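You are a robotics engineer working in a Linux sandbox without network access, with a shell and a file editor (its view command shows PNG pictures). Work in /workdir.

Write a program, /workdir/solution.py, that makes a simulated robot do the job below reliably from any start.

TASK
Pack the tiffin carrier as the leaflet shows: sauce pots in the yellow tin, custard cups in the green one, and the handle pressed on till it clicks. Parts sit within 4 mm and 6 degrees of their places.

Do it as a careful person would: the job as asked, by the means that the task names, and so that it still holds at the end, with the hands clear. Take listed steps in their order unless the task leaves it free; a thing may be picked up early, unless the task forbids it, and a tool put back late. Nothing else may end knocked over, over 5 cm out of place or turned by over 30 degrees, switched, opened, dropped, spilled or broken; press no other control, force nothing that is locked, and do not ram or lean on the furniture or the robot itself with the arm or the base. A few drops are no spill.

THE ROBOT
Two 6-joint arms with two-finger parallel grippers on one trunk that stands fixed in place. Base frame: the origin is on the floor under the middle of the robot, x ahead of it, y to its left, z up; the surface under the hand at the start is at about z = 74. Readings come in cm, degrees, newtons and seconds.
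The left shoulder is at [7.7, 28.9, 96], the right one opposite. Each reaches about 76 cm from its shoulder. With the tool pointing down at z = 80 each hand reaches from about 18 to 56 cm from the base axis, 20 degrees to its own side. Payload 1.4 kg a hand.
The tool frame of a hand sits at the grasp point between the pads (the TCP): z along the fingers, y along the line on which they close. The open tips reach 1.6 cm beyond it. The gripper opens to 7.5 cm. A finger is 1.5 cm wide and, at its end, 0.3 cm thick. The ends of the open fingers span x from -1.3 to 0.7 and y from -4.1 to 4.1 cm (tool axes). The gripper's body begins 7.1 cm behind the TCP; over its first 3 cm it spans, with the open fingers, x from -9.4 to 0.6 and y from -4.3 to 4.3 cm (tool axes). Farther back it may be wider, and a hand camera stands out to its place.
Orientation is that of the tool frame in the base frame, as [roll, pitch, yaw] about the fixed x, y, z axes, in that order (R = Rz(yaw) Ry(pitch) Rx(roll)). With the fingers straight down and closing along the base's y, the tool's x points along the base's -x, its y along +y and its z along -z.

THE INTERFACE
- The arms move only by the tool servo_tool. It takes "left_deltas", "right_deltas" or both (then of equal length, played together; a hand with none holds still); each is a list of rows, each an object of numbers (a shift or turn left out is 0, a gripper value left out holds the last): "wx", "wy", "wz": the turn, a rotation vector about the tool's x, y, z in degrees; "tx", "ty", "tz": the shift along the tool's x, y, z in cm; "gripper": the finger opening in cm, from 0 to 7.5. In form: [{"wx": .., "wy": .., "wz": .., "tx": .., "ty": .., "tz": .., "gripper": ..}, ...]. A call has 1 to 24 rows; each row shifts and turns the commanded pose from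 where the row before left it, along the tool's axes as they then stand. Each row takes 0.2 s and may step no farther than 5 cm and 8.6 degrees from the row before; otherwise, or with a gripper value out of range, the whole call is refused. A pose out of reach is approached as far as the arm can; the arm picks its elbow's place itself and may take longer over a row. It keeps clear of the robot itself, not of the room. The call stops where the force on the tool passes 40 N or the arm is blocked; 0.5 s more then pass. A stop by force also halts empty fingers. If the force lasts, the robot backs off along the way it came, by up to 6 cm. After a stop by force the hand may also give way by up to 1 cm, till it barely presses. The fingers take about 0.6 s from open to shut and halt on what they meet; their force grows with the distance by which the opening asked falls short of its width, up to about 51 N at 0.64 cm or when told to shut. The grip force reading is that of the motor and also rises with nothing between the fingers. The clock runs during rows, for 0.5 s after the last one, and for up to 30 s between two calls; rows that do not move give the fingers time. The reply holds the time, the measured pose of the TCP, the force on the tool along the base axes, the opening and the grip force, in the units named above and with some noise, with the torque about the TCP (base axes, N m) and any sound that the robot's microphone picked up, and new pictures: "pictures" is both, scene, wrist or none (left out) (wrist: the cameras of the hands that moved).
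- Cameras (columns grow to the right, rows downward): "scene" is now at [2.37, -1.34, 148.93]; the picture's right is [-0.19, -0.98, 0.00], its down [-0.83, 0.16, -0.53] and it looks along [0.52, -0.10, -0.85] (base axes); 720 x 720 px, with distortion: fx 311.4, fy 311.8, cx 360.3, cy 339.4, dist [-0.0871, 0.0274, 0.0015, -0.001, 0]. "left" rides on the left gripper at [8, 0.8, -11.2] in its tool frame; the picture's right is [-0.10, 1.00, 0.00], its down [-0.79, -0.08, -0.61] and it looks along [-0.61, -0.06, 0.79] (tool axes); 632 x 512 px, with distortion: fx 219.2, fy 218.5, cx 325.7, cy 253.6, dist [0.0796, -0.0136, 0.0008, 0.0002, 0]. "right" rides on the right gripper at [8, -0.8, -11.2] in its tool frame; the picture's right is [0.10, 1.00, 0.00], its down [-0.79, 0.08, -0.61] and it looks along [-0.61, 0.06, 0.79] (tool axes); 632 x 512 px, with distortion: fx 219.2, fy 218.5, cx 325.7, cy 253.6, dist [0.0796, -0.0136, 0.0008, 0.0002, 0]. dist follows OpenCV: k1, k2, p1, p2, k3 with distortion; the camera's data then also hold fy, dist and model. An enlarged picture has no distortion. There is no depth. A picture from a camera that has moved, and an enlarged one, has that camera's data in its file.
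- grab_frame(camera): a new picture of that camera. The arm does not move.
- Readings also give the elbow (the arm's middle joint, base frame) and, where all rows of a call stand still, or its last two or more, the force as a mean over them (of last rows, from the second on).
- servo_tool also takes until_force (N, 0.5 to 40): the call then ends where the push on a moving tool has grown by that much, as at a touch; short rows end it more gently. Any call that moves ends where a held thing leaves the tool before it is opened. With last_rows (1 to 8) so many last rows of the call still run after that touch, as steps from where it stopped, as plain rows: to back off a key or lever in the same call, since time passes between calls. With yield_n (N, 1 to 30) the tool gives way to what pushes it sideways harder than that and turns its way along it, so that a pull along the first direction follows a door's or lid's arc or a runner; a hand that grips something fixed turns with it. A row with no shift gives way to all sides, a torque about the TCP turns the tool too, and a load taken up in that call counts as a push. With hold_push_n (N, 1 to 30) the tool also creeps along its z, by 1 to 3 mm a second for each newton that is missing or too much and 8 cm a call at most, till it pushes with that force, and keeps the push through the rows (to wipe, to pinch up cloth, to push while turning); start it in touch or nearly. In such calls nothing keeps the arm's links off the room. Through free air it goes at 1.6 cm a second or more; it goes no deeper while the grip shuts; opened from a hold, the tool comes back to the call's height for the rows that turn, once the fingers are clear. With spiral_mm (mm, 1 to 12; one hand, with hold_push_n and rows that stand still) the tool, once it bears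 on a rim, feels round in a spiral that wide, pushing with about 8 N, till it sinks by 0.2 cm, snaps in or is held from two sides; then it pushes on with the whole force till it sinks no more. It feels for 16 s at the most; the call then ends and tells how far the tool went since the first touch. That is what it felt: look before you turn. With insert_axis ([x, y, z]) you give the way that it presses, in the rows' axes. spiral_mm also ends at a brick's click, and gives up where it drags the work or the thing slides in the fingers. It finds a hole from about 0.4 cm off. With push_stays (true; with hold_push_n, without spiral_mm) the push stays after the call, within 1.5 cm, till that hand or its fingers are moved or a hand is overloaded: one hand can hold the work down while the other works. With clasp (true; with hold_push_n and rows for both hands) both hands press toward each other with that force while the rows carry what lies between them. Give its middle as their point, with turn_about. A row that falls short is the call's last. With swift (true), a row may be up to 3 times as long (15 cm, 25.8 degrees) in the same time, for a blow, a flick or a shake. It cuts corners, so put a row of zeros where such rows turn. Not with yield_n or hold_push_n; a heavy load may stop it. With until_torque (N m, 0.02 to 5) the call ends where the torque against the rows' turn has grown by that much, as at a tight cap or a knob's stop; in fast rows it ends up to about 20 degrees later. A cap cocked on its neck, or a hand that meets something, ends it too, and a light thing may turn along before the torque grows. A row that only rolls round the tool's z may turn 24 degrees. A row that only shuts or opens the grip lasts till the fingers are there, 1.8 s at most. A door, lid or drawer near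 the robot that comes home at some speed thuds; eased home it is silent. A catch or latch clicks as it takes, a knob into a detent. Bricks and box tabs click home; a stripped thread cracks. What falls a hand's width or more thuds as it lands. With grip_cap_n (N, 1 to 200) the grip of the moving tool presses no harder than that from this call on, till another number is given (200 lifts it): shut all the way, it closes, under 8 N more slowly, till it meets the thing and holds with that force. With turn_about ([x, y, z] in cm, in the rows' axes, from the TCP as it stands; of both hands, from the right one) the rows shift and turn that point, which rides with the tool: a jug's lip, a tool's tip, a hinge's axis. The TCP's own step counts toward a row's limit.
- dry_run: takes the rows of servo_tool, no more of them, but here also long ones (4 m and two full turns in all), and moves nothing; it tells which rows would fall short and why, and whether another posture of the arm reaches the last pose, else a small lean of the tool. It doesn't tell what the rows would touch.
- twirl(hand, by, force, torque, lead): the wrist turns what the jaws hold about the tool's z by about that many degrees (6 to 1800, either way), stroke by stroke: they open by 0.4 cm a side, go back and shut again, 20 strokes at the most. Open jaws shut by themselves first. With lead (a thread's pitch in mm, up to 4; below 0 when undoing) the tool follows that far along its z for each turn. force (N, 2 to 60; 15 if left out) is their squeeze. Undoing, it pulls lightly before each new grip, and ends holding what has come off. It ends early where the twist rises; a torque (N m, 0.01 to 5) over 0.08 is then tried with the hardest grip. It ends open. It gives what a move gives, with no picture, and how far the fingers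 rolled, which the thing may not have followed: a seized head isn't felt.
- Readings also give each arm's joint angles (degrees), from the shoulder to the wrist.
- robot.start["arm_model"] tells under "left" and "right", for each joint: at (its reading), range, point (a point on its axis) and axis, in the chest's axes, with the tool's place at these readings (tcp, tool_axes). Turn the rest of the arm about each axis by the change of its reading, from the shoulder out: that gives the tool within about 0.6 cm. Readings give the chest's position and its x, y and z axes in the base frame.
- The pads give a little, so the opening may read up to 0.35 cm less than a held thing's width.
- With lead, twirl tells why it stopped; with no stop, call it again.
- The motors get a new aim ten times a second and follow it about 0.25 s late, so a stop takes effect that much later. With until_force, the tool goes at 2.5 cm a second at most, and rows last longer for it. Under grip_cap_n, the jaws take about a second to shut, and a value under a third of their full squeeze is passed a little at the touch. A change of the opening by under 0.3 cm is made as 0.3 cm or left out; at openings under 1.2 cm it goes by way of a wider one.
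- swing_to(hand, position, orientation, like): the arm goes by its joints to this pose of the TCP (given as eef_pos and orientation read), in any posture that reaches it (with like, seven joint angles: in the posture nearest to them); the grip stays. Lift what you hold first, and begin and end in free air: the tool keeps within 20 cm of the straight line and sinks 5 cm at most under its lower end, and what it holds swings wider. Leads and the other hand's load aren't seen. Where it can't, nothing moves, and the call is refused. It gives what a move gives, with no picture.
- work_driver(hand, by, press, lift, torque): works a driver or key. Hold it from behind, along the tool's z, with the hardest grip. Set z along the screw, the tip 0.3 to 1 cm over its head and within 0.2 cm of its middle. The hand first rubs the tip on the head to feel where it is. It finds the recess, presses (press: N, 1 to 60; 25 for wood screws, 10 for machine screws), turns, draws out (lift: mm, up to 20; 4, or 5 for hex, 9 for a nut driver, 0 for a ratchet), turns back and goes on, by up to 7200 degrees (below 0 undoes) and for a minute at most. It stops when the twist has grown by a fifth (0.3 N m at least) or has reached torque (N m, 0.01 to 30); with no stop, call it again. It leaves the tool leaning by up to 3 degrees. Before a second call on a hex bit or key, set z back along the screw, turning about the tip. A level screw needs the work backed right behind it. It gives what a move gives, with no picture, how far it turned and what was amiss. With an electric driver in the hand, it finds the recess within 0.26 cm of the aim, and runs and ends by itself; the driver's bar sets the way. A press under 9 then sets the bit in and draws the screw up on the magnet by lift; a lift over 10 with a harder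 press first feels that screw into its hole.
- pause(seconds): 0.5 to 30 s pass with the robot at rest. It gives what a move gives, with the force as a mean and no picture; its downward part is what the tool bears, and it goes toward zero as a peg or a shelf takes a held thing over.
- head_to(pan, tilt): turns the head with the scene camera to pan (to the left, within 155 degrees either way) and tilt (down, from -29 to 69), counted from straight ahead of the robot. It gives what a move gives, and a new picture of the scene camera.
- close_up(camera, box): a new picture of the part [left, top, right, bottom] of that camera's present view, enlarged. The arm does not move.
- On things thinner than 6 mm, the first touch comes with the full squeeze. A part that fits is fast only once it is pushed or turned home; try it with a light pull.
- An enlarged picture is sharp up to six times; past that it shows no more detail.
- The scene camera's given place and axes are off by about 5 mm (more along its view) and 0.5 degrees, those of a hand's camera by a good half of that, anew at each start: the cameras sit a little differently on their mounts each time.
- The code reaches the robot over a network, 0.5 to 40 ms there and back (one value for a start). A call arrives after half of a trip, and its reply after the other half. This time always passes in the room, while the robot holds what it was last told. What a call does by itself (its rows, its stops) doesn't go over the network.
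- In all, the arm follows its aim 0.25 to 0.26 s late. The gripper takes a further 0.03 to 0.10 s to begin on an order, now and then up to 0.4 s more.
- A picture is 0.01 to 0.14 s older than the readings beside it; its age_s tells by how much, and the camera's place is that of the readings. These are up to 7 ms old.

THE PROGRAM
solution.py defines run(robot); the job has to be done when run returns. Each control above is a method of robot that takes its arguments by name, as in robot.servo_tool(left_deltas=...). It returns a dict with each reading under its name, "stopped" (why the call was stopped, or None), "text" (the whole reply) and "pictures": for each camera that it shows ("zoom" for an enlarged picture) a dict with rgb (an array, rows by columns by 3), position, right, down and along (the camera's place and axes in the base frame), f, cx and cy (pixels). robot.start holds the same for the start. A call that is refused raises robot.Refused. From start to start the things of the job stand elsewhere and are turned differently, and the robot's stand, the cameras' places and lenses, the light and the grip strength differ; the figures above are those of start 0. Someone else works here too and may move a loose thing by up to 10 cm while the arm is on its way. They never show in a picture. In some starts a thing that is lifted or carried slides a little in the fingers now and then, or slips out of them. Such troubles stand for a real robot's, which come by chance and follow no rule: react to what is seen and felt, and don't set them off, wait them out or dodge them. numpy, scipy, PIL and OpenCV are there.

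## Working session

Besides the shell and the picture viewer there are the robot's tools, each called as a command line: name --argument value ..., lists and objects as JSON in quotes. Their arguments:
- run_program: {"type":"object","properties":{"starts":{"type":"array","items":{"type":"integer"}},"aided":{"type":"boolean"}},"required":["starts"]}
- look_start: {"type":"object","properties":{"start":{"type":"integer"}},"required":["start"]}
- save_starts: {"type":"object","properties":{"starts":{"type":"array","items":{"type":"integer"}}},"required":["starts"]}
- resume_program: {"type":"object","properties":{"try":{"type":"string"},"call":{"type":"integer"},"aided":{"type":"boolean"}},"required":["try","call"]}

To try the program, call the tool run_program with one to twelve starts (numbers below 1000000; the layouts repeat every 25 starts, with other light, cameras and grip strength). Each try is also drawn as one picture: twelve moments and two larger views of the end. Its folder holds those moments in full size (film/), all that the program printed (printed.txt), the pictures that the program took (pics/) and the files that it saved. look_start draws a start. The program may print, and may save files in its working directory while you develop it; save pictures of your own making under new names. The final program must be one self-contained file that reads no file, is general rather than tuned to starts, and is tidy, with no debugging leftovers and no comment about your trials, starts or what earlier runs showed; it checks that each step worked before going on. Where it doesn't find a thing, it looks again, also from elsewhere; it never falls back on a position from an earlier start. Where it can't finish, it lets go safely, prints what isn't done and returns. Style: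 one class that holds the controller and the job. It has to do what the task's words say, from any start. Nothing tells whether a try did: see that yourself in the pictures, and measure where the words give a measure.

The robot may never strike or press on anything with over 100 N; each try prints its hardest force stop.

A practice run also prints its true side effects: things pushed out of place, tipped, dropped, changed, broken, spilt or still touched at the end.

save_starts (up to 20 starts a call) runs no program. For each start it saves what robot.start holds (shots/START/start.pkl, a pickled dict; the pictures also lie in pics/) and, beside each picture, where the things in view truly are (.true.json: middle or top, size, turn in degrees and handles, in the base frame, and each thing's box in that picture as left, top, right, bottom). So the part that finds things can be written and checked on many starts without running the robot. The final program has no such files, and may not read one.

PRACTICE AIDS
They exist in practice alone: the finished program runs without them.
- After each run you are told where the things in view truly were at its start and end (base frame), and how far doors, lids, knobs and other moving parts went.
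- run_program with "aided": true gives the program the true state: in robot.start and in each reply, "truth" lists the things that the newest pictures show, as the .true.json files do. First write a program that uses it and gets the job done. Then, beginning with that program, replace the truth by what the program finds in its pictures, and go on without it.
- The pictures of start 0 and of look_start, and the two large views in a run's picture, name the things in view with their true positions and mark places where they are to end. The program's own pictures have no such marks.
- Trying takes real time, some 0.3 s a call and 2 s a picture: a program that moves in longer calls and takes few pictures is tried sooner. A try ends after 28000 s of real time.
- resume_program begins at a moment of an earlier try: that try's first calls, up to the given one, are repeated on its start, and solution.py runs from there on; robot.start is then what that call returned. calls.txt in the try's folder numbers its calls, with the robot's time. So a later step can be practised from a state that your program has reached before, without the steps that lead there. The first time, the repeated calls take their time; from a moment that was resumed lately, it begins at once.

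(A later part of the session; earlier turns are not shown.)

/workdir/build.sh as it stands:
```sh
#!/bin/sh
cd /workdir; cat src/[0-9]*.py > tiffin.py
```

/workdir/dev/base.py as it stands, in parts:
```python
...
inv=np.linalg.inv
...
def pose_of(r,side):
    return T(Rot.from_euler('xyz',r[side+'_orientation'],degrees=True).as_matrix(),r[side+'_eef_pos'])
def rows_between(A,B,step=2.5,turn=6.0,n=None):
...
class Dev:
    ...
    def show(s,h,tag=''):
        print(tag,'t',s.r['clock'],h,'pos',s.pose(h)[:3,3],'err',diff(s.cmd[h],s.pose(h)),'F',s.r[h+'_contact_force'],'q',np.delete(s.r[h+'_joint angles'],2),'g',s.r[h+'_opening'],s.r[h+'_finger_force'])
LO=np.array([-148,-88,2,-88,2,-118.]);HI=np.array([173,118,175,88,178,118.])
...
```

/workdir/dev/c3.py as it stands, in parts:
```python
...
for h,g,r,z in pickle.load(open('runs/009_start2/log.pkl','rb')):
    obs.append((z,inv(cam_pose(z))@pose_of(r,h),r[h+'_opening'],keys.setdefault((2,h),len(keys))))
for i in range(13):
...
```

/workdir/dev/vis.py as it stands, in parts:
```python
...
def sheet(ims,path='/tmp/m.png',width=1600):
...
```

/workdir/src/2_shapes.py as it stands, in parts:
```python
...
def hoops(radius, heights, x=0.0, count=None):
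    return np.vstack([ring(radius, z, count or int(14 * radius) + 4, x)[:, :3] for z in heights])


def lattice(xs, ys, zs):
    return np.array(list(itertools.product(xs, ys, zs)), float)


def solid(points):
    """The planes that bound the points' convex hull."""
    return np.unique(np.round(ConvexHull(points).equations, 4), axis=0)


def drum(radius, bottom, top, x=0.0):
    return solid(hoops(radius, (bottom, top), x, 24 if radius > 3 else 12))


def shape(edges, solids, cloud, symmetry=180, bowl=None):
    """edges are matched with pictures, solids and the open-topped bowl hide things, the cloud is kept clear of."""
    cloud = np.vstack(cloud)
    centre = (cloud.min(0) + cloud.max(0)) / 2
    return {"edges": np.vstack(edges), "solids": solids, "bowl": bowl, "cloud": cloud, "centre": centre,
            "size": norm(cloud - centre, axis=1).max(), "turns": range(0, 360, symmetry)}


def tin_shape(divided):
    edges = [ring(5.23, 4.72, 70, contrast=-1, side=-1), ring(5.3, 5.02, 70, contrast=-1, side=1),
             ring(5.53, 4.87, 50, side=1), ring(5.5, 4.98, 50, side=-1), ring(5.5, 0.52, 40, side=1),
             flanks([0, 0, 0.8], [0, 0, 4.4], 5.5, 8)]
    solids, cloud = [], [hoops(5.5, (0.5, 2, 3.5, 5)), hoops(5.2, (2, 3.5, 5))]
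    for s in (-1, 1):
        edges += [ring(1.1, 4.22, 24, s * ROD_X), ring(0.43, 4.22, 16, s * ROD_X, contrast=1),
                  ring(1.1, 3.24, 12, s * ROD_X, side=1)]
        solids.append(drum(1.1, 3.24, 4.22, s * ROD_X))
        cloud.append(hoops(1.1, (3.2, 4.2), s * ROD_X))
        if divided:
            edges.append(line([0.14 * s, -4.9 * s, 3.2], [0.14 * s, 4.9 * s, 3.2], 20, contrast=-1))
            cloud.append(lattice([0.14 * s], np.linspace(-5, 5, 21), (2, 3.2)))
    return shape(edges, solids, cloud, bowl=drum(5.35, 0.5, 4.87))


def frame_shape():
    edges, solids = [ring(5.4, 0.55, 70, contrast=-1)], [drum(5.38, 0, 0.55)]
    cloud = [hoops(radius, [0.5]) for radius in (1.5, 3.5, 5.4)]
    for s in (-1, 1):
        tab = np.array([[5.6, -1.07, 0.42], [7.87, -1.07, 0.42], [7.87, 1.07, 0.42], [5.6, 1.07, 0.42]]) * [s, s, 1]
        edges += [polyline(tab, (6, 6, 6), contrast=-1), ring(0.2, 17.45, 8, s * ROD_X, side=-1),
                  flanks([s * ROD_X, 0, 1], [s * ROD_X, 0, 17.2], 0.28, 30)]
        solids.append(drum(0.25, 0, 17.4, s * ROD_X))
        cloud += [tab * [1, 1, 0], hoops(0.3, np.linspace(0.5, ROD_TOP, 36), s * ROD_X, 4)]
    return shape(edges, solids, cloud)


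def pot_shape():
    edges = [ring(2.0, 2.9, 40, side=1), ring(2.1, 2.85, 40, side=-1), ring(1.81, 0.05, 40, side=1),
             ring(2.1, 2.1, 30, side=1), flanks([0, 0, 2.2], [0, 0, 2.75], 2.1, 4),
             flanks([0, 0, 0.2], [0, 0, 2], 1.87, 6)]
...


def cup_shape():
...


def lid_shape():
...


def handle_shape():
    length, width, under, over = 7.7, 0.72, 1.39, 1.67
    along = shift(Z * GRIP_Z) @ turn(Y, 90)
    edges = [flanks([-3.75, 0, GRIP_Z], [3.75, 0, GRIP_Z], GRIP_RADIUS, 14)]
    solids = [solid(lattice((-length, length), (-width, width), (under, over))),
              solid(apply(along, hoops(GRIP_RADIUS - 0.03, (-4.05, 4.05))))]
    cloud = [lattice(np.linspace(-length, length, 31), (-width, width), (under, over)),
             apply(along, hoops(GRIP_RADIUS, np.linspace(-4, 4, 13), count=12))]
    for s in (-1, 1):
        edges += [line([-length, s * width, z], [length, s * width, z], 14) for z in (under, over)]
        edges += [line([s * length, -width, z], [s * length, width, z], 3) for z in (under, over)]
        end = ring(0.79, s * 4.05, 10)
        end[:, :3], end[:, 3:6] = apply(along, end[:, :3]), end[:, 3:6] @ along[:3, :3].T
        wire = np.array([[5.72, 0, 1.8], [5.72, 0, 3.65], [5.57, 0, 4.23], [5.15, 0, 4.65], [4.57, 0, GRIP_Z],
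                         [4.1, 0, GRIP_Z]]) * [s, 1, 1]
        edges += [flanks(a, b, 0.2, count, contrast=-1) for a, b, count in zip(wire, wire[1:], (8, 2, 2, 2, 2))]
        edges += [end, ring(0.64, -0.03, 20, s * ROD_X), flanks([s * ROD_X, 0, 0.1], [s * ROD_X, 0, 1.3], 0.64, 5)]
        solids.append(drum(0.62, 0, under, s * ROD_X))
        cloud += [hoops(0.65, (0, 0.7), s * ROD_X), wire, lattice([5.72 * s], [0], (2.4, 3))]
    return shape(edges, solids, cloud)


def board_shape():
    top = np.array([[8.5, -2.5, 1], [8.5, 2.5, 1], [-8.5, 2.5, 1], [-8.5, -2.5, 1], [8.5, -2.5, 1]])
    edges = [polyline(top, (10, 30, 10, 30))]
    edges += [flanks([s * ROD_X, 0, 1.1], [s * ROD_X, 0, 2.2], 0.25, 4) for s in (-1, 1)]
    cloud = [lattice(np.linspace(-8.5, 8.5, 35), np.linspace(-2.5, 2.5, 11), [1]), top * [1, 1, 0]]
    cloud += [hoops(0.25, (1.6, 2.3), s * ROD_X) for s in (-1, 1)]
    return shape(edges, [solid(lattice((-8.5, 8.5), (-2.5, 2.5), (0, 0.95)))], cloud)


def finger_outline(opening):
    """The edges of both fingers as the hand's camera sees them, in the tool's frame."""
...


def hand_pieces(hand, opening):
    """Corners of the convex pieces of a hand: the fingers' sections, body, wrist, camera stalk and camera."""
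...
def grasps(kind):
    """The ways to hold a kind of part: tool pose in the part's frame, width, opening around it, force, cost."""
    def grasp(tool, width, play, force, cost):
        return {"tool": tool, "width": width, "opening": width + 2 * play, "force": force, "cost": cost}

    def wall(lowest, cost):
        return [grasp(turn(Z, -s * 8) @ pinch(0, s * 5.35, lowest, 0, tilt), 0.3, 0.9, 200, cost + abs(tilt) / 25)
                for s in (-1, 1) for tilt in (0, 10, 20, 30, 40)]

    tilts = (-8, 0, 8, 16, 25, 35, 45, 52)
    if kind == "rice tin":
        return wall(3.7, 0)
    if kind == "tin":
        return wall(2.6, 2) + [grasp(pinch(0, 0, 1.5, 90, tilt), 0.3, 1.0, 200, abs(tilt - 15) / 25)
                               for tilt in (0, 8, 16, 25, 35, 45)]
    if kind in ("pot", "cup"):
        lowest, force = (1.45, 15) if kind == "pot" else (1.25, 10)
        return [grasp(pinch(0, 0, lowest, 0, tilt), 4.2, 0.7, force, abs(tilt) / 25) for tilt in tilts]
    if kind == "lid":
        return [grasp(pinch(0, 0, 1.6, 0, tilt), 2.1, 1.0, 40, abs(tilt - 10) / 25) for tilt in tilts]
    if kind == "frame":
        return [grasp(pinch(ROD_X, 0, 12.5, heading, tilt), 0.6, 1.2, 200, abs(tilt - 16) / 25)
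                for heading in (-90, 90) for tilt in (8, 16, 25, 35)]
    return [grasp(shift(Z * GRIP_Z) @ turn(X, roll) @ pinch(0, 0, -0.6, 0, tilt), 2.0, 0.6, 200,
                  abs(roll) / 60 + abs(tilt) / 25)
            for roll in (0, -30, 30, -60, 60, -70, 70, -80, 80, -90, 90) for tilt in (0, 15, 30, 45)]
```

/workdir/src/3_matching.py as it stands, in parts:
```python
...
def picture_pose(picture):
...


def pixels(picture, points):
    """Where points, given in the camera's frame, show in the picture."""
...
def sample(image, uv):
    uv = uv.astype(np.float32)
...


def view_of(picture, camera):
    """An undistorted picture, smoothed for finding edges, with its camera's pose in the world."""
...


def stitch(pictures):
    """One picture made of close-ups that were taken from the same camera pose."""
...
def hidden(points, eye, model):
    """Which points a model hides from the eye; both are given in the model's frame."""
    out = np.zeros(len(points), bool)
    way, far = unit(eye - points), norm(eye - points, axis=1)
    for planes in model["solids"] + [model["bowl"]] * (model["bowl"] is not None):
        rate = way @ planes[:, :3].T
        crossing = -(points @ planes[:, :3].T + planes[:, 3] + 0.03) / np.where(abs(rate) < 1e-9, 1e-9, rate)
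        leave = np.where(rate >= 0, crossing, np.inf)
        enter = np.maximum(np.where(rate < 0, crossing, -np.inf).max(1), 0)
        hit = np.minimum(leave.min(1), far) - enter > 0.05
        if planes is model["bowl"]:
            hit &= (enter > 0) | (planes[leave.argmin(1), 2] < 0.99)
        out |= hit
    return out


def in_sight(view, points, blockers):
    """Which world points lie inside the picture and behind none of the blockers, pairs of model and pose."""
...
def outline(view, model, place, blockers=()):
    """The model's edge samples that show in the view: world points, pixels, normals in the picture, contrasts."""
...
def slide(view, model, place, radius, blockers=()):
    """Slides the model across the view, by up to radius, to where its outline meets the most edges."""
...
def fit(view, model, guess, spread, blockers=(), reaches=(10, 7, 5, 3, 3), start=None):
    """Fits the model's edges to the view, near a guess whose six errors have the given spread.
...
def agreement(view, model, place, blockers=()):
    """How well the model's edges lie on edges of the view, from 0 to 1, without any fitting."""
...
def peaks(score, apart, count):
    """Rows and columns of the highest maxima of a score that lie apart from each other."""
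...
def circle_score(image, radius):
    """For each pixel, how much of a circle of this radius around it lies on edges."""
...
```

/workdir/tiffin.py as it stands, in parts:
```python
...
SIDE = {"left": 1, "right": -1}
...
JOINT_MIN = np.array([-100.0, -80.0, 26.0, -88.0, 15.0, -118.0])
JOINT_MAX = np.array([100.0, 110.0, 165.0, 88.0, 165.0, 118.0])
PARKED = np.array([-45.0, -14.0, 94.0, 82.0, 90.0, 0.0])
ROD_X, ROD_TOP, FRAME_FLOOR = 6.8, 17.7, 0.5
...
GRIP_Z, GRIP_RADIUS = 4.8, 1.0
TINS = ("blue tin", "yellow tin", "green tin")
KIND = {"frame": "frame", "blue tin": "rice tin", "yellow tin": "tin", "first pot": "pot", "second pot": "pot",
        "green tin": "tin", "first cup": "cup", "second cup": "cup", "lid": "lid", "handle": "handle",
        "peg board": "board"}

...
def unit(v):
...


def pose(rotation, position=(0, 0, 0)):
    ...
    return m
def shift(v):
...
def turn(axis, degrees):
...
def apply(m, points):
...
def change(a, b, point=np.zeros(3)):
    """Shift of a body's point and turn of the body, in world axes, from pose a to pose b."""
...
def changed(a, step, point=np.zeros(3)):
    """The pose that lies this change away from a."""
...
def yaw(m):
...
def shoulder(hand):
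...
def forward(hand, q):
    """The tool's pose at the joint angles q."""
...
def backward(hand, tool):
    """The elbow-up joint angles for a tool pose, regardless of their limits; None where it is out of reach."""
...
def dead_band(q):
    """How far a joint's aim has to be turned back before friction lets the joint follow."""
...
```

View /tmp/m.png

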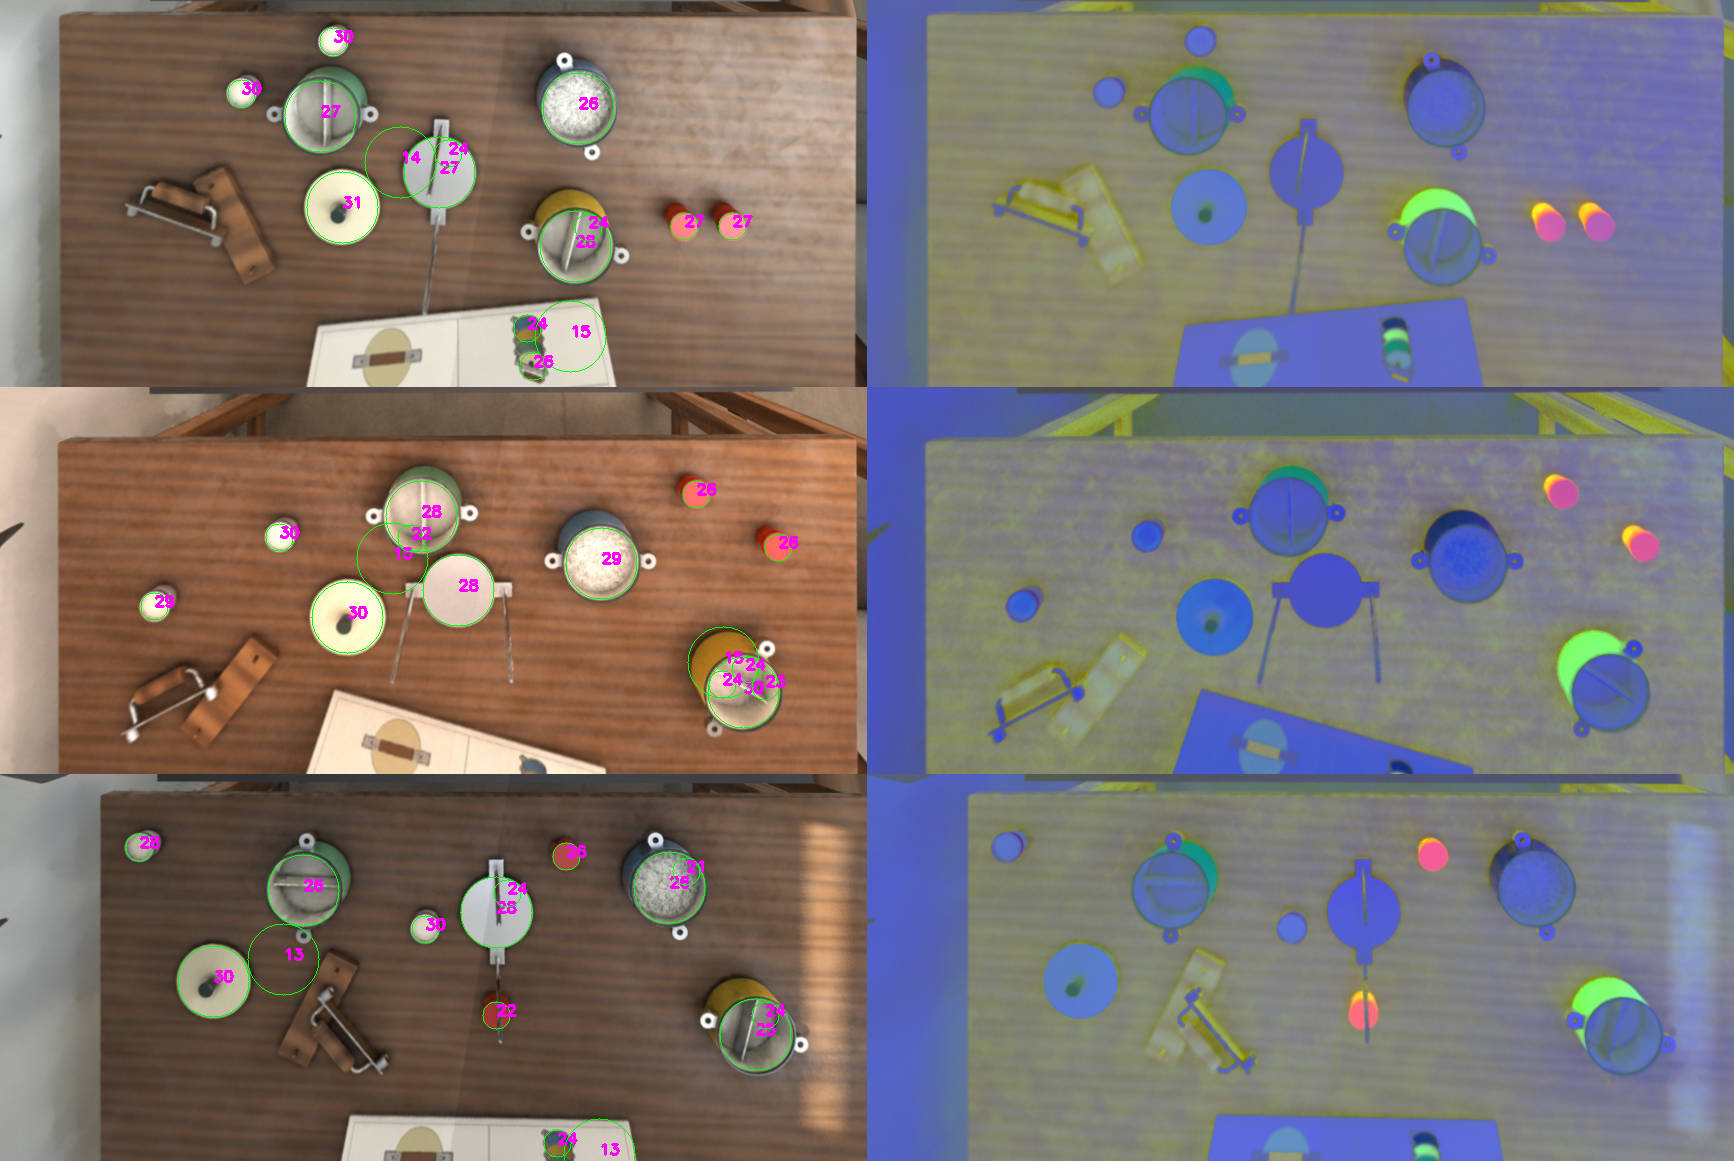

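```bash
cd /workdir; python3 - <<'E'
import json,glob
for i in (0,1,4,7):
    t=json.load(open(glob.glob(f'shots/{i}/pics/*scene*.true.json')[0]))
    t=t if isinstance(t,list) else t.get('things',t)
    print([x for x in t if x['name']=='leaflet'])
E
cat > src/4_motion.py <<'E'
def body_of(pieces):
    """A hand, with what it holds, as convex pieces for measuring gaps and for hiding things."""
    solids = [solid(piece) for piece in pieces]
    corners = np.vstack(pieces)
    centre = (corners.min(0) + corners.max(0)) / 2
    return {"solids": solids, "bowl": None, "planes": np.vstack(solids), "corners": corners, "centre": centre,
            "firsts": np.cumsum([0] + [len(planes) for planes in solids[:-1]]),
            "size": norm(corners - centre, axis=1).max(), "low": corners.min(0) - 3, "high": corners.max(0) + 3}


def gap(body, tool, cloud):
    """The gap between a body at a tool pose and a cloud of points, up to 3."""
    points = (cloud - tool[:3, 3]) @ tool[:3, :3]
    points = points[((points > body["low"]) & (points < body["high"])).all(1)]
    if not len(points):
        return 3.0
    heights = body["planes"][:, :3] @ points.T + body["planes"][:, 3:]
    return min(3.0, np.maximum.reduceat(heights, body["firsts"]).min())


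class TiffinPacker:
    """The arms' controller and the job. A step that goes wrong raises RuntimeError and is then tried anew."""

    def __init__(self, robot):
        self.robot = robot
        self.reply = robot.start
        self.lenses = dict(robot.start["pictures"])
        self.shapes = {"frame": frame_shape(), "rice tin": tin_shape(False), "tin": tin_shape(True),
                       "pot": pot_shape(), "cup": cup_shape(), "lid": lid_shape(), "handle": handle_shape(),
                       "board": board_shape()}
        self.bodies = {}
        self.arms = {}
        for hand in SIDE:
            read = self.read_joints(hand)
            self.arms[hand] = {
                "aim": read, "way": np.ones(6), "opening": 7.5,
                "mount": inv(forward(hand, read)) @ picture_pose(self.lenses[hand]),
                "error": np.zeros(9), "covariance": np.diag([2.0] * 3 + [3.0] * 3 + [0.7] * 3) ** 2, "seen at": None}
        self.levelling = np.eye(4)
        self.table = 74.0
        self.table_edge = np.array([30.0, -62.0])
        self.backdrop = np.zeros((0, 3))
        self.places = {}
        self.packed = {}
        self.held = None

    # ------------------------------------------------------------ moving the arms

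    def read_joints(self, hand):
        rotation = Rotation.from_euler("xyz", self.reply[hand + "_orientation"], degrees=True).as_matrix()
        q = backward(hand, pose(rotation, self.reply[hand + "_eef_pos"]))
        return np.delete(self.reply[hand + "_joint angles"], 2) if q is None else q

    def tool(self, hand, q=None):
        """Where the tool truly is at these joint readings, or at the present ones."""
        error = self.arms[hand]["error"]
        return shift(error[6:]) @ forward(hand, (self.read_joints(hand) if q is None else q) + error[:6])

    def joints(self, hand, tool):
        """The joint readings that put the tool truly at a pose; None where the arm cannot."""
        error = self.arms[hand]["error"]
        q = backward(hand, shift(-error[6:]) @ tool)
        if q is None:
            return None
        q -= error[:6]
        return q if ((q > JOINT_MIN) & (q < JOINT_MAX)).all() else None

    def servo(self, hand, rows, **options):
        for first in range(0, len(rows), 24):
            self.reply = self.robot.servo_tool(**{hand + "_deltas": rows[first:first + 24]}, **options)
            if self.reply["stopped"]:
                self.arms[hand]["aim"] = self.read_joints(hand)
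                raise RuntimeError(f"the {hand} arm was stopped: {self.reply['stopped']}")

    def rows_to(self, hand, aim):
        """Rows that take the arm's aim to these joint angles."""
        arm, rows = self.arms[hand], []
        before, after = forward(hand, arm["aim"]), forward(hand, aim)
        step = change(before, after)
        count = max(1, math.ceil(norm(step[:3]) / 4.5), math.ceil(norm(step[3:]) / 8))
        for share in np.arange(1, count + 1) / count:
            after = forward(hand, arm["aim"] + share * (aim - arm["aim"]))
            step = change(np.eye(4), inv(before) @ after)
            rows.append(dict(zip(("tx", "ty", "tz", "wx", "wy", "wz"), step.tolist())))
            before = after
        arm["aim"] = aim
        return rows

    def follow(self, hand, path):
        """Takes the joint readings along a path, leading each joint by what its friction holds back."""
        arm, rows = self.arms[hand], []
        reached = self.read_joints(hand)
        lead = np.clip(arm["aim"] - reached, -8, 8)
        for target in path:
            turning = (target - reached) * arm["way"] < -0.1
            arm["way"] = np.where(turning, -arm["way"], arm["way"])
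            lead = lead + turning * arm["way"] * dead_band(target)
            reached = np.where((target - reached) * arm["way"] > 0, target, reached)
            rows += self.rows_to(hand, np.clip(reached + lead, JOINT_MIN - [5, 5, 10, 0, 5, 0], JOINT_MAX))
        self.servo(hand, rows + [{}])

    def line(self, hand, start, end, step=1.0):
        """The joint path along a straight line between two tool poses; None where it leaves the arm's reach."""
        whole = change(start, end)
        count = max(1, math.ceil(max(norm(whole[:3]), norm(whole[3:]) / 3) / step))
        path = [self.joints(hand, changed(start, whole * k / count)) for k in range(1, count + 1)]
        return None if any(q is None for q in path) else path

    def go_straight(self, hand, end, step=1.0):
        path = self.line(hand, self.tool(hand), end, step)
        if path is None:
            raise RuntimeError(f"the {hand} arm cannot reach its aim")
        self.follow(hand, path)

    def settle(self, hand, end, tolerance, tries=4):
        """Corrects the tool's pose until it is within the tolerance; a turn counts as it moves a point 5 away."""
        for _ in range(tries):
            rest = change(self.tool(hand), end)
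            if math.hypot(norm(rest[:3]), 5 * math.radians(norm(rest[3:]))) < tolerance:
                break
            self.go_straight(hand, end, 1.5)

    def set_opening(self, hand, opening):
        self.arms[hand]["opening"] = opening
        if abs(self.reply[hand + "_opening"] - opening) > 0.15:
            self.servo(hand, [{"gripper": opening}] * 2, grip_cap_n=200)

    # ------------------------------------------------------------ finding a clear way

    def model(self, name):
        return self.shapes[KIND[name]]

    def where(self, name):
        return self.places["frame"] @ self.packed[name] if name in self.packed else self.places[name]

    def standing(self, *but):
        """Name and pose of every known thing that is not in a hand."""
        return [(name, self.where(name)) for name in KIND
                if (name in self.places or name in self.packed) and name not in but
                and not (self.held and name == self.held["name"])]

    def cloud(self, *but):
        return np.vstack([self.backdrop] + [apply(place, self.model(name)["cloud"])
                                            for name, place in self.standing(*but)])

    def body(self, hand, opening):
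        key = hand, round(opening, 1)
        if key not in self.bodies:
            self.bodies[key] = body_of(hand_pieces(*key))
        return self.bodies[key]

    def room_gaps(self, body, tool):
        """A body's gaps to the table and to the wall beside the table."""
        low = apply(tool, body["corners"]).min(0)
        return low[2] - self.table, low[1] - (self.table_edge[1] - 3)

    def sweep(self, hand, start, end):
        """A joint path between two tool poses that keeps a held part upright."""
        a, b = self.joints(hand, start), self.joints(hand, end)
        count = math.ceil(max(norm(start[:3, 3] - end[:3, 3]) / 2, abs(b - a).max() / 5, 1))
        path = []
        for share in (1 - np.cos(np.arange(1, count + 1) * np.pi / count)) / 2:
            q = a + share * (b - a)
            if self.held and self.held["name"] != "handle":
                tool = self.tool(hand, q)
                up = unit((1 - share) * start[2, :3] + share * end[2, :3])
                q = self.joints(hand, changed(tool, np.r_[0, 0, 0, np.degrees(np.cross(tool[:3, :3] @ up, Z))]))
                if q is None:
                    return None
            path.append(q)
        return path

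    def raised(self, hand, tool, height):
        """The tool pose raised by a height, and drawn in towards the shoulder where the reach demands it."""
        inward = unit((shoulder(hand) - tool[:3, 3]) * [1, 1, 0])
        for back in (0, 3, 6, 10, 15) if height else (0,):
            via = shift(height * Z + back * inward) @ tool
            if self.joints(hand, shift(-inward * (height > 0)) @ via) is not None:
                return via
        return None

    def travel(self, hand, end, margin=2.5):
        """Takes the tool to a pose by the way that best keeps the margin: up, across and down."""
        start, cloud = self.tool(hand), self.cloud()
        pieces = hand_pieces(hand, self.arms[hand]["opening"])
        if self.held:
            pieces += [apply(self.held["hold"], piece) for piece in self.model(self.held["name"])["pieces"]]
        body = body_of(pieces)

        def room(tool):
            return min(gap(body, tool, cloud), *self.room_gaps(body, tool))

        tightest = min(room(start), room(end), 1.0) - 0.5

        def leg(path):
            if path is None:
                return math.inf, path
            tools = [self.tool(hand, q) for q in path]
            gaps = np.array([room(tool) for tool in tools])
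            if gaps.min() < tightest:
                return math.inf, path
            return 10 * (np.maximum(margin - gaps, 0) ** 3).sum(), path

        ups, downs = [], []
        for height in (0, 4, 8, 13, 19):
            via = self.raised(hand, start, height)
            if via is not None:
                ups.append((height, via, *leg(self.line(hand, start, via, 1.5))))
            via = self.raised(hand, end, height)
            if via is not None:
                downs.append((height, via, *leg(self.line(hand, via, end, 1.5))))
        least, best = math.inf, None
        for (rise, top, up_cost, up), (fall, over, down_cost, down) in itertools.product(ups, downs):
            cost = rise + fall + up_cost + down_cost
            if cost < least:
                across_cost, across = leg(self.sweep(hand, top, over))
                if cost + across_cost < least:
                    least, best = cost + across_cost, up + across + down
        if best is None:
            raise RuntimeError(f"the {hand} arm has no clear way")
        self.follow(hand, best)

    def park(self, hand, swing=0.0):
        """Takes an empty hand out of the scene camera's sight."""
        q = PARKED + [swing, 0, 0, 0, 0, 0]
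        if abs(self.read_joints(hand) - q).max() > 5:
            self.travel(hand, self.tool(hand, q))

E
cat > src/5_seeing.py <<'E'
    # ------------------------------------------------------------ looking

    def close_up(self, camera, box):
        return self.robot.close_up(camera=camera, box=[int(edge) for edge in box])["pictures"]["zoom"]

    def camera_pose(self, camera):
        if camera in SIDE:
            return self.tool(camera) @ self.arms[camera]["mount"]
        return self.levelling @ picture_pose(self.lenses["scene"])

    def view(self, camera, points, margin):
        """A close-up that shows these world points and a margin around them."""
        lens, place = self.lenses[camera], self.camera_pose(camera)
        seen = apply(inv(place), points)
        size = np.array(lens["rgb"].shape[1::-1])
        uv = np.clip(pixels(lens, np.c_[np.clip(seen[:, :2] / seen[:, 2:], -1.4, 1.4), np.ones(len(seen))]), 0, size)
        span = uv.max(0) - uv.min(0) + 2 * margin * lens["f"] / np.median(seen[:, 2])
        half = size * np.clip((span / size).max(), 1 / 4 if camera in SIDE else 1 / 6, 0.95) / 2
        middle = np.clip((uv.min(0) + uv.max(0)) / 2, half, size - half)
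        return view_of(self.close_up(camera, np.r_[middle - half, middle + half]), place)

    def table_view(self):
        """The whole table as the scene camera sees it."""
        corners = [[x, y, self.table + z] for x, z in ((19, 0), (74, 8), (55, 22)) for y in (-68, -10, 52)]
        uv = pixels(self.lenses["scene"], apply(inv(self.camera_pose("scene")), np.array(corners)))
        size = self.lenses["scene"]["rgb"].shape[1]
        low, high = np.maximum(uv.min(0), 0), np.minimum(uv.max(0), size - 1)
        side = int(high[1] - low[1])
        lefts = np.linspace(low[0], high[0] - side, math.ceil((high[0] - low[0]) / side))
        pictures = [self.close_up("scene", [left, low[1], left + side, low[1] + side]) for left in lefts]
        return view_of(stitch(pictures), self.camera_pose("scene"))

    def blockers(self, name):
        """Whatever may hide the named thing."""
        found = [(self.body(hand, self.reply[hand + "_opening"]), self.tool(hand)) for hand in SIDE]
        found += [(self.model(other), place) for other, place in self.standing(name)]
        if self.held and self.held["name"] != name:
            found.append((self.model(self.held["name"]), self.held_pose()))
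        return found

    def held_pose(self):
        return self.tool(self.held["hand"]) @ self.held["hold"]

    def match(self, view, name, guess, spread, radius):
        """The best fit of a thing within a radius of a guess: pose, quality and information."""
        model, blockers = self.model(name), self.blockers(name)
        middle = apply(guess, model["centre"])
        ray = unit(middle - view["camera"][:3, 3])
        scale = view["f"] / norm(middle - view["camera"][:3, 3])
        wide = int(np.clip(0.5 * radius * scale, 7, 22))
        reaches = [reach for reach in (22, 15, 10, 7) if reach <= wide] + [5, 3, 3]
        best = fit(view, model, guess, spread, blockers, reaches)
        for depth in (0, -0.5 * radius, 0.5 * radius):
            if best[1] > 0.8:
                break
            start = slide(view, model, shift(depth * ray) @ guess, radius, blockers)
            best = max(best, fit(view, model, guess, spread, blockers, reaches, start), key=lambda found: found[1])
        return best

    def calibrate_camera(self, hand):
        """Finds how a hand's camera sits on its mount, from the outline of the fingers."""
        arm = self.arms[hand]
        for opening in (4.0, 6.0, 2.5):
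            self.set_opening(hand, opening)
            fingers = finger_outline(self.reply[hand + "_opening"])
            view = view_of(self.close_up(hand, [205, 175, 445, 369]), arm["mount"])
            start = slide(view, fingers, np.eye(4), 0.8)
            place, quality, _ = fit(view, fingers, np.eye(4), [0.3] * 3 + [0.2] * 3, start=start)
            if quality > 0.5:
                arm["mount"] = inv(place) @ arm["mount"]
                return

    def learn(self, hand, miss, information, point):
        """Updates a hand's joint errors from how far off it was seen to be at a world point (a Kalman step)."""
        arm, q, tool = self.arms[hand], self.read_joints(hand), self.tool(hand)
        if arm["seen at"] is not None:
            moved = norm(q - arm["seen at"])
            drift = min(moved, 0.15) + min(0.012 * moved, 0.8)
            arm["covariance"] = arm["covariance"] + np.diag([drift] * 6 + [drift / 6] * 3) ** 2
        arm["seen at"] = q
        local = apply(inv(tool), point)
        jacobian = np.column_stack([change(tool, self.tool(hand, q + step), local) for step in np.eye(6)]
                                   + list(np.eye(6)[:3]))
        floor = np.diag([0.04] * 3 + [0.3] * 3) ** 2
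        information = np.linalg.solve(np.eye(6) + information / 6 @ floor, information / 6)
        arm["covariance"] = inv(inv(arm["covariance"]) + jacobian.T @ information @ jacobian)
        arm["error"] = arm["error"] + arm["covariance"] @ jacobian.T @ information @ miss

    def sight(self, hand, name, radius, view=None):
        """Finds a standing thing with a hand's camera and learns from it where the hand truly is."""
        model, place = self.model(name), self.where(name)
        view = view or self.view(hand, apply(place, model["cloud"]), radius)
        seen, quality, information = self.match(view, name, place, [radius] * 3 + [2 * radius] * 3, radius)
        miss = change(seen, place, model["centre"])
        if quality < 0.55 or norm(miss[:3]) > 1.5 * radius:
            return False
        self.learn(hand, miss, information, apply(place, model["centre"]))
        return True

    def check_hold(self):
        """Measures how the held part lies in the fingers, and returns the picture."""
        hand, name = self.held["hand"], self.held["name"]
        view = self.view(hand, apply(self.held_pose(), self.model(name)["cloud"]), 1.5)
        seen, quality, _ = self.match(view, name, self.held_pose(), [0.5] * 3 + [5] * 3, 1.2)
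        if quality < 0.45:
            raise RuntimeError(f"the {name} does not lie in the fingers as it should")
        self.held["hold"] = inv(self.tool(hand)) @ seen
        return view

    def sight_held(self, view):
        """Finds the held part in a scene view and learns from it where the hand truly is."""
        name, expected = self.held["name"], self.held_pose()
        centre = self.model(name)["centre"]
        seen, quality, information = self.match(view, name, expected, [0.7] * 3 + [2] * 3, 1.2)
        if quality > 0.55:
            self.learn(self.held["hand"], change(expected, seen, centre), information, apply(expected, centre))
        return quality > 0.55

    # ------------------------------------------------------------ surveying the table

    def on_plane(self, view, point, height):
        """Where the ray from the view's camera through a point meets a height above the table."""
        eye = view["camera"][:3, 3]
        return eye + (point - eye) * (self.table + height - eye[2]) / (point[..., 2:] - eye[2])

    def top_view(self, view):
        """The view laid out on the table's plane, with each pixel's colour against the table's."""
        grid = np.stack(np.meshgrid(np.arange(16, 82, 0.15), np.arange(-80, 62, 0.15), [self.table],
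                                    indexing="ij"), -1)[:, :, 0]
        uv = pixels(view, apply(inv(view["camera"]), grid))
        shown = ((uv > 0) & (uv < view["image"].shape[1::-1])).all(-1)
        image = sample(view["image"], uv)
        middle = shown & (abs(grid[..., 0] - 46) < 16) & (abs(grid[..., 1] + 5) < 50)
        wood = np.median(image[middle if middle.any() else shown], axis=0)
        return {"grid": grid, "image": image, "wood": wood, "tint": self.tint(image, wood), "shown": shown}

    @staticmethod
    def tint(rgb, wood):
        """Red over green, green over blue and brightness, as logarithms and against the table's."""
        ratio = np.log((rgb + 8) / (wood + 8))
        return np.stack([ratio[..., 0] - ratio[..., 1], ratio[..., 1] - ratio[..., 2], ratio.mean(-1)], -1)

    def unexplained(self, view, top):
        """The pixels of a top view that show none of the known things."""
        free = top["shown"].astype(np.uint8)
        for name, place in self.standing("peg board"):
            for piece in self.model(name)["pieces"]:
                cells = (self.on_plane(view, apply(place, piece), 0) - top["grid"][0, 0])[:, 1::-1] / 0.15
                hull = cv2.convexHull(np.round(cells).astype(np.int32))
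                cv2.fillConvexPoly(free, hull, 0)
                cv2.polylines(free, [hull], True, 0, 7)
        return free > 0

    def looks_like(self, view, top, name, place):
        """Whether the colour of a round thing at a pose is that of the named one."""
        if name in TINS:
            swatch = hoops(5.52, (2, 3, 4))
        else:
            swatch = hoops(*{"frame": (4, [0.56]), "lid": (4, [1.0]), "pot": (1.3, [2.9]), "cup": (1.3, [2.7])}[KIND[name]])
        points = apply(place, swatch)
        points = points[in_sight(view, points, [(self.model(name), place)] + self.blockers(name))]
        if len(points) < 5:
            return False
        rgb = sample(view["image"], pixels(view, apply(inv(view["camera"]), points))[None])[0]
        red, yellow, bright = np.median(self.tint(rgb, top["wood"]), axis=0)
        if name in TINS:
            return name == ("yellow tin" if yellow > 0.3 and red > -0.4 else "green tin" if yellow > -0.25 else "blue tin")
        return red > 0.15 if KIND[name] == "pot" else red < -0.1 and bright > 0.2

    def resting_fit(self, view, name, guess, reaches=(10, 7, 5, 3, 3)):
        spread = [1, 1, 0.05, 0.1, 0.1, 10]
        return fit(view, self.model(name), guess, spread, self.blockers(name), reaches)[:2]

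    def find_round(self, view, top, names, radius, count):
        """Looks for round things standing on the table, among the circles of a radius in the top view."""
        tops = {"frame": 0.55, "rice tin": 4.9, "tin": 4.9, "lid": 0.87, "pot": 2.9, "cup": 2.7}
        score = circle_score(top["image"], radius / 0.15) * self.unexplained(view, top)
        for cell in peaks(score, radius / 0.15, count):
            found = []
            for name in (name for name in names if name not in self.places):
                model, height = self.model(name), tops[KIND[name]]
                guess = shift(self.on_plane(view, top["grid"][cell], height) - Z * height)
                if len(model["turns"]) == 2:
                    guess = max((guess @ turn(Z, angle) for angle in range(0, 180, 4)),
                                key=lambda place: agreement(view, model, place))
                place, quality = self.resting_fit(view, name, guess)
                if quality > 0.62 and self.looks_like(view, top, name, place):
                    found.append((quality, name, place))
            if found:
                _, name, place = max(found, key=lambda entry: entry[0])
                self.places[name] = place

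    def templates(self, evidence, top, strokes, width, angles, count):
        """The likeliest poses on the table's plane of a figure, drawn in strokes of a width, in the evidence."""
        evidence, found = cv2.resize(evidence.astype(np.float32), None, fx=0.5, fy=0.5), []
        for angle in angles:
            figure = np.zeros((81, 81), np.float32)
            for stroke in strokes:
                cells = apply(turn(Z, angle), np.c_[stroke, np.zeros(len(stroke))])[:, 1::-1] / 0.3 + 40
                cv2.polylines(figure, [np.round(cells).astype(np.int32)], False, 1, round(width / 0.3))
            figure = cv2.GaussianBlur(figure, (0, 0), 1) - cv2.GaussianBlur(figure, (0, 0), 3 + width)
            _, score, _, (column, row) = cv2.minMaxLoc(cv2.filter2D(evidence, -1, figure, borderType=cv2.BORDER_CONSTANT))
            found.append((score, shift(top["grid"][2 * row, 2 * column]) @ turn(Z, angle)))
        return [place for _, place in sorted(found, key=lambda entry: -entry[0])[:count]]

    def on_table(self, top):
        return (top["grid"][..., :2] > self.table_edge + 0.5).all(-1)

    def find_handle(self, view, top):
        """Looks for the handle by its bright metal, lying on its side or standing."""
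        metal = np.clip(-top["tint"][..., 0] - 0.1, 0, 0.2) * np.clip(top["tint"][..., 2], 0, 0.5)
        metal *= self.unexplained(view, top) & self.on_table(top) & ~self.wide_pale(view, top)
        strokes = [[(-7.7, 0), (7.7, 0)]] + [[(6.8 * s, 0), (6.8 * s, 1.3)] for s in (-1, 1)]
        strokes += [[(5.7 * s, 0), (5.7 * s, -2.8), (4.3 * s, -3.3)] for s in (-1, 1)]
        model, blockers, best = self.model("handle"), self.blockers("handle"), (None, 0.5)
        for spot in self.templates(metal, top, strokes, 0.6, range(0, 360, 5), 6):
            for roll, height in ((90, 1.0), (90, 1.8), (0, 2.0)):
                bar = pose(spot[:3, :3], self.on_plane(view, spot[:3, 3], height + 0.4) - 0.4 * Z)
                guess = bar @ turn(X, roll) @ shift(-1.5 * Z)
                found = fit(view, model, guess, [1, 1, 0.5, 5, 5, 8], blockers, start=slide(view, model, guess, 1.2, blockers))
                best = max(best, found[:2], key=lambda entry: entry[1])
        if best[0] is not None:
            self.places["handle"] = best[0]

    def find_board(self, view, top):
        """Looks for the peg board, which is yellower and lighter than the table."""
        evidence = np.clip(top["tint"][..., 1] + 0.4 * top["tint"][..., 2], -0.1, 0.4) * (top["tint"][..., 0] > -0.15)
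        evidence *= self.unexplained(view, top) & self.on_table(top)
        found = [self.resting_fit(view, "peg board", pose(spot[:3, :3], self.on_plane(view, spot[:3, 3], 1) - Z))
                 for spot in self.templates(evidence, top, [[(-6.5, 0), (6.5, 0)]], 4.5, range(0, 180, 5), 4)]
        place, quality = max(found, key=lambda entry: entry[1])
        if quality > 0.45:
            self.places["peg board"] = place

    def wide_pale(self, view, top):
        """The pixels of wide pale surfaces that are none of the parts: the leaflet, the floor and the walls."""
        pale = (top["tint"][..., 0] < -0.15) & (top["tint"][..., 2] > 0.35) & self.unexplained(view, top)
        pale = cv2.morphologyEx(pale.astype(np.uint8), cv2.MORPH_CLOSE, np.ones((5, 5), np.uint8))
        _, labels, stats, _ = cv2.connectedComponentsWithStats(pale)
        return cv2.dilate(((stats[labels, cv2.CC_STAT_AREA] > 2500) & (labels > 0)).astype(np.uint8), np.ones((5, 5))) > 0

    def find_room(self, view, top):
        """Finds the table's near and right edges, and the foot of the leaflet that stands behind the parts."""
        wood = (abs(top["tint"][..., 0]) < 0.2) & top["shown"]
        wood = cv2.morphologyEx(wood.astype(np.uint8), cv2.MORPH_OPEN, np.ones((25, 25), np.uint8))
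        self.table_edge = np.array([top["grid"][np.argmax(wood.mean(1) > 0.3), 0, 0],
                                    top["grid"][0, np.argmax(wood.mean(0) > 0.3), 1]])
        pale = self.wide_pale(view, top) & (top["grid"][..., 0] > 55) & self.on_table(top)
        feet = np.array([top["grid"][pale[:, column].argmax(), column] for column in range(0, pale.shape[1], 7)
                         if pale[:, column].any()]).reshape(-1, 3)
        self.backdrop = np.vstack([feet + [0.3 * z, 0, z] for z in np.arange(0, 26, 1.5)])

    def level(self):
        """Takes the tilt out of the scene camera's pose and finds the table's height, from the standing parts."""
        found = []
        for name in ("frame", *TINS):
            if name in self.places:
                view = self.view("scene", apply(self.places[name], self.model(name)["cloud"]), 1.0)
                place, quality, _ = self.match(view, name, self.places[name], [1.5] * 3 + [1] * 3, 1.0)
                if quality > 0.7:
                    found.append(place)
        if len(found) > 1:
            up = unit(np.median([place[:3, 2] for place in found], axis=0))
            eye = self.camera_pose("scene")[:3, 3]
            self.levelling = shift(eye) @ turn(np.cross(up, Z), math.degrees(1)) @ shift(-eye)
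            self.table = np.median([(self.levelling @ place)[2, 3] for place in found])

    def detect(self, view):
        """Looks in a view for the things whose places are not known."""
        top = self.top_view(view)
        for kinds, radius, count in ((("frame", "rice tin", "tin", "lid"), 5.53, 7), (("pot", "cup"), 2.16, 12)):
            names = [name for name in self.missing() if KIND[name] in kinds]
            if names:
                self.find_round(view, top, names, radius, count)
        if not len(self.backdrop):
            self.find_room(view, top)
        if "handle" in self.missing():
            self.find_handle(view, top)
        if "peg board" in self.missing():
            self.find_board(view, top)

    def missing(self):
        return [name for name in KIND if name not in self.places and name not in self.packed]

E
python3 - <<'E'
s=open('/workdir/src/2_shapes.py').read()
s=s.replace('''def drum(radius, bottom, top, x=0.0):
    return solid(hoops(radius, (bottom, top), x, 24 if radius > 3 else 12))''','''def drum(radius, bottom, top, x=0.0):
    return hoops(radius, (bottom, top), x, 24 if radius > 3 else 12)''')
s=s.replace('''def shape(edges, solids, cloud, symmetry=180, bowl=None):
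    """edges are matched with pictures, solids and the open-topped bowl hide things, the cloud is kept clear of."""''','''def shape(edges, pieces, cloud, symmetry=180, bowl=False):
    """Edges to match, convex pieces that hide things (the first is open on top in a bowl), a cloud to keep clear of."""''')
s=s.replace('''return {"edges": np.vstack(edges), "solids": solids, "bowl": bowl, "cloud": cloud, "centre": centre,
            "size": norm(cloud - centre, axis=1).max(), "turns": range(0, 360, symmetry)}''','''return {"edges": np.vstack(edges), "pieces": pieces, "solids": [solid(piece) for piece in pieces], "bowl": bowl,
            "cloud": cloud, "centre": centre, "size": norm(cloud - centre, axis=1).max(),
            "turns": range(0, 360, symmetry)}''')
s=s.replace("solids, cloud = [], [hoops(5.5","solids, cloud = [drum(5.35, 0.5, 4.87)], [hoops(5.5").replace("bowl=drum(5.35, 0.5, 4.87))","bowl=True)")
s=s.replace("[solid(lattice((-length, length), (-width, width), (under, over))),\n              solid(apply(along, hoops(GRIP_RADIUS - 0.03, (-4.05, 4.05))))]","[lattice((-length, length), (-width, width), (under, over)),\n              apply(along, drum(GRIP_RADIUS - 0.03, -4.05, 4.05))]")
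s=s.replace("[solid(lattice((-8.5, 8.5), (-2.5, 2.5), (0, 0.95)))]","[lattice((-8.5, 8.5), (-2.5, 2.5), (0, 0.95))]")
s=s.replace("solids.append(drum(0.25, 0, 17.4, s * ROD_X))","solids += [drum(0.25, 0, 17.4, s * ROD_X), np.vstack([tab * [1, 1, 0], tab * [1, 1, 0.95]])]")
a,b=s.split('def tin_shape');s=a+'def tin_shape'+b.replace('solids','pieces')
open('/workdir/src/2_shapes.py','w').write(s)
s=open('/workdir/src/3_matching.py').read()
s=s.replace('''for planes in model["solids"] + [model["bowl"]] * (model["bowl"] is not None):''','''for index, planes in enumerate(model["solids"]):''').replace('''if planes is model["bowl"]:''','''if model["bowl"] and index == 0:''')
open('/workdir/src/3_matching.py','w').write(s)
s=open('/workdir/src/4_motion.py').read().replace('"bowl": None','"bowl": False')
open('/workdir/src/4_motion.py','w').write(s)
E
cat > dev/dbg.py <<'E'
import sys,pickle,time; sys.path.insert(0,'/workdir'); sys.path.insert(0,'/workdir/dev')
import tiffin as t, numpy as np, cv2
from vis import sheet
np.set_printoptions(precision=2,suppress=True,linewidth=200)
TRUE={'frame':'carrier frame','first pot':'sauce pot','second pot':'sauce pot','first cup':'custard cup','second cup':'custard cup','lid':'cream lid','handle':'carrier handle'}
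def overlay(view,items,scale=1.0):
    im=cv2.resize(view['image'].clip(0,255).astype(np.uint8),None,fx=scale,fy=scale,interpolation=cv2.INTER_AREA if scale<1 else cv2.INTER_CUBIC)
    for model,place,bl,col in items:
        _,uv,_,_=t.outline(view,model,place,bl)
        for p in (uv+.5)*scale-.5: cv2.circle(im,(int(p[0]*8),int(p[1]*8)),7,col,-1,cv2.LINE_AA,3)
    return im
def versus(p,name,place,truth):
    c=t.apply(place,p.model(name)['centre']);g=[x for x in truth if x['name']==TRUE.get(name,name)]
    if not g: return '%s %s -'%(name,c.round(1))
    g=min(g,key=lambda x:np.linalg.norm(c-x['centre']))
    return '%s %s'%(name,(c-g['centre']).round(1))+(' %.0f'%((t.yaw(place)-g['yaw']+90)%180-90) if len(p.model(name)['turns'])==2 else '')
E
cat > dev/t1.py <<'E'
from dbg import *
import glob
class R: pass
ims=[]
for f in sorted(glob.glob('runs/011_start*/log.pkl')):
    r,zs=pickle.load(open(f,'rb'));i=int(f.split('start')[1].split('/')[0])
    R.start=pickle.load(open(f'shots/{i}/start.pkl','rb'));p=t.TiffinPacker(R);p.reply=r;p.lenses['scene']=r['pictures']['scene']
    v=t.view_of(t.stitch(zs),p.camera_pose('scene'));t0=time.time();p.detect(v)
    print(i,'%.1fs'%(time.time()-t0),p.table_edge,p.missing(),'; '.join(versus(p,n,w,r['truth']) for n,w in p.standing()))
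    im=overlay(v,[(p.model(n),w,p.blockers(n),(255,0,255)) for n,w in p.standing()])
    for q in t.pixels(v,t.apply(np.linalg.inv(v['camera']),p.backdrop[p.backdrop[:,2]<78])): cv2.circle(im,tuple(q.astype(int).tolist()),2,(255,0,0),-1)
    ims.append(im[60:560,500:])
sheet(ims,width=1900)
E
./build.sh; python3 dev/t1.py
```

```text
[]
[]
[]
[]
1 1.8s [ 18.25 -67.7 ] ['handle'] frame [-0.7 -0.4  0.1] -0; blue tin [-0.8 -0.3  0.2] -0; yellow tin [-0.8 -0.4  0.2] -0; first pot [-0.9 -0.4  0. ]; second pot [-0.9 -0.5  0. ]; green tin [-0.8 -0.3  0.3] -0; first cup [-0.8 -0.4  0.1]; second cup [-0.7 -0.4  0.1]; lid [-0.9 -0.3  0. ]; peg board [ 51.2 -38.5  75.2] -
10 1.7s [ 19.3 -62.9] ['second pot'] frame [ 0.2 -0.1  0. ] -0; blue tin [ 0.1 -0.4  0.2] -0; yellow tin [ 0.1 -0.4  0.2] -1; first pot [ 0.1 -0.2  0. ]; green tin [-0.   0.2  0.2] 0; first cup [-0.  0.  0.]; second cup [-0.1  0.7  0. ]; lid [-0.3  0.4 -0. ]; handle [ 0.3 -0.1 -0.8] -0; peg board [50.2 48.9 75.2] -
2 1.7s [ 21.1 -69.2] [] frame [ 0.8 -0.1  0. ] 0; blue tin [ 0.7 -0.3  0.2] -1; yellow tin [ 0.6 -0.2  0.2] 0; first pot [ 0.7 -0.5  0. ]; second pot [ 0.6 -0.4  0. ]; green tin [0.7 0.3 0.2] -1; first cup [0.6 0.1 0.1]; second cup [0.6 0.5 0.1]; lid [0.4 0.1 0. ]; handle [ 0.7 -0.  -0.3] 0; peg board [0.6 0.2 0. ] 90
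3 1.8s [ 22.9 -74.9] [] frame [ 0.  -0.1  0.1] -0; blue tin [-0.1 -0.1  0.2] 0; yellow tin [-0.1 -0.1  0.2] 0; first pot [-0.1 -0.2  0. ]; second pot [-0.1 -0.2  0. ]; green tin [-0.1  0.1  0.3] 0; first cup [-0.  -0.   0.1]; second cup [ 0.1 -0.1  0.1]; lid [ 0.  -0.1  0. ]; handle [ 0.1 -0.1  0. ] 1; peg board [ 57.1 -46.1  75.2] -
4 1.7s [ 18.85 -75.5 ] ['handle'] frame [-0.1 -0.2  0.1] -1; blue tin [-0.1 -0.1  0.3] -0; yellow tin [-0.2 -0.1  0.3] -0; first pot [-0.  -0.2  0. ]; second pot [-0.1 -0.2  0. ]; green tin [-0.3 -0.1  0.2] -0; first cup [-0.4  0.   0.1]; second cup [-0.4  0.   0.1]; lid [-0.2 -0.3  0. ]; peg board [ 60.5 -43.4  75.1] -
7 1.7s [ 25.  -65.3] [] frame [ 0.1 -0.2  0.1] 0; blue tin [-0.2 -0.2  0.3] 1; yellow tin [-0.3 -0.2  0.3] -0; first pot [-0.2 -0.3  0. ]; second pot [-0.3 -0.3  0. ]; green tin [ 0.  -0.3  0.3] -0; first cup [ 0.2 -0.3  0.1]; second cup [ 0.3 -0.4  0.1]; lid [ 0.2 -0.3  0. ]; handle [ 0.6 -0.6 -0.3] -0; peg board [ 62.9 -39.2  75.2] -
```

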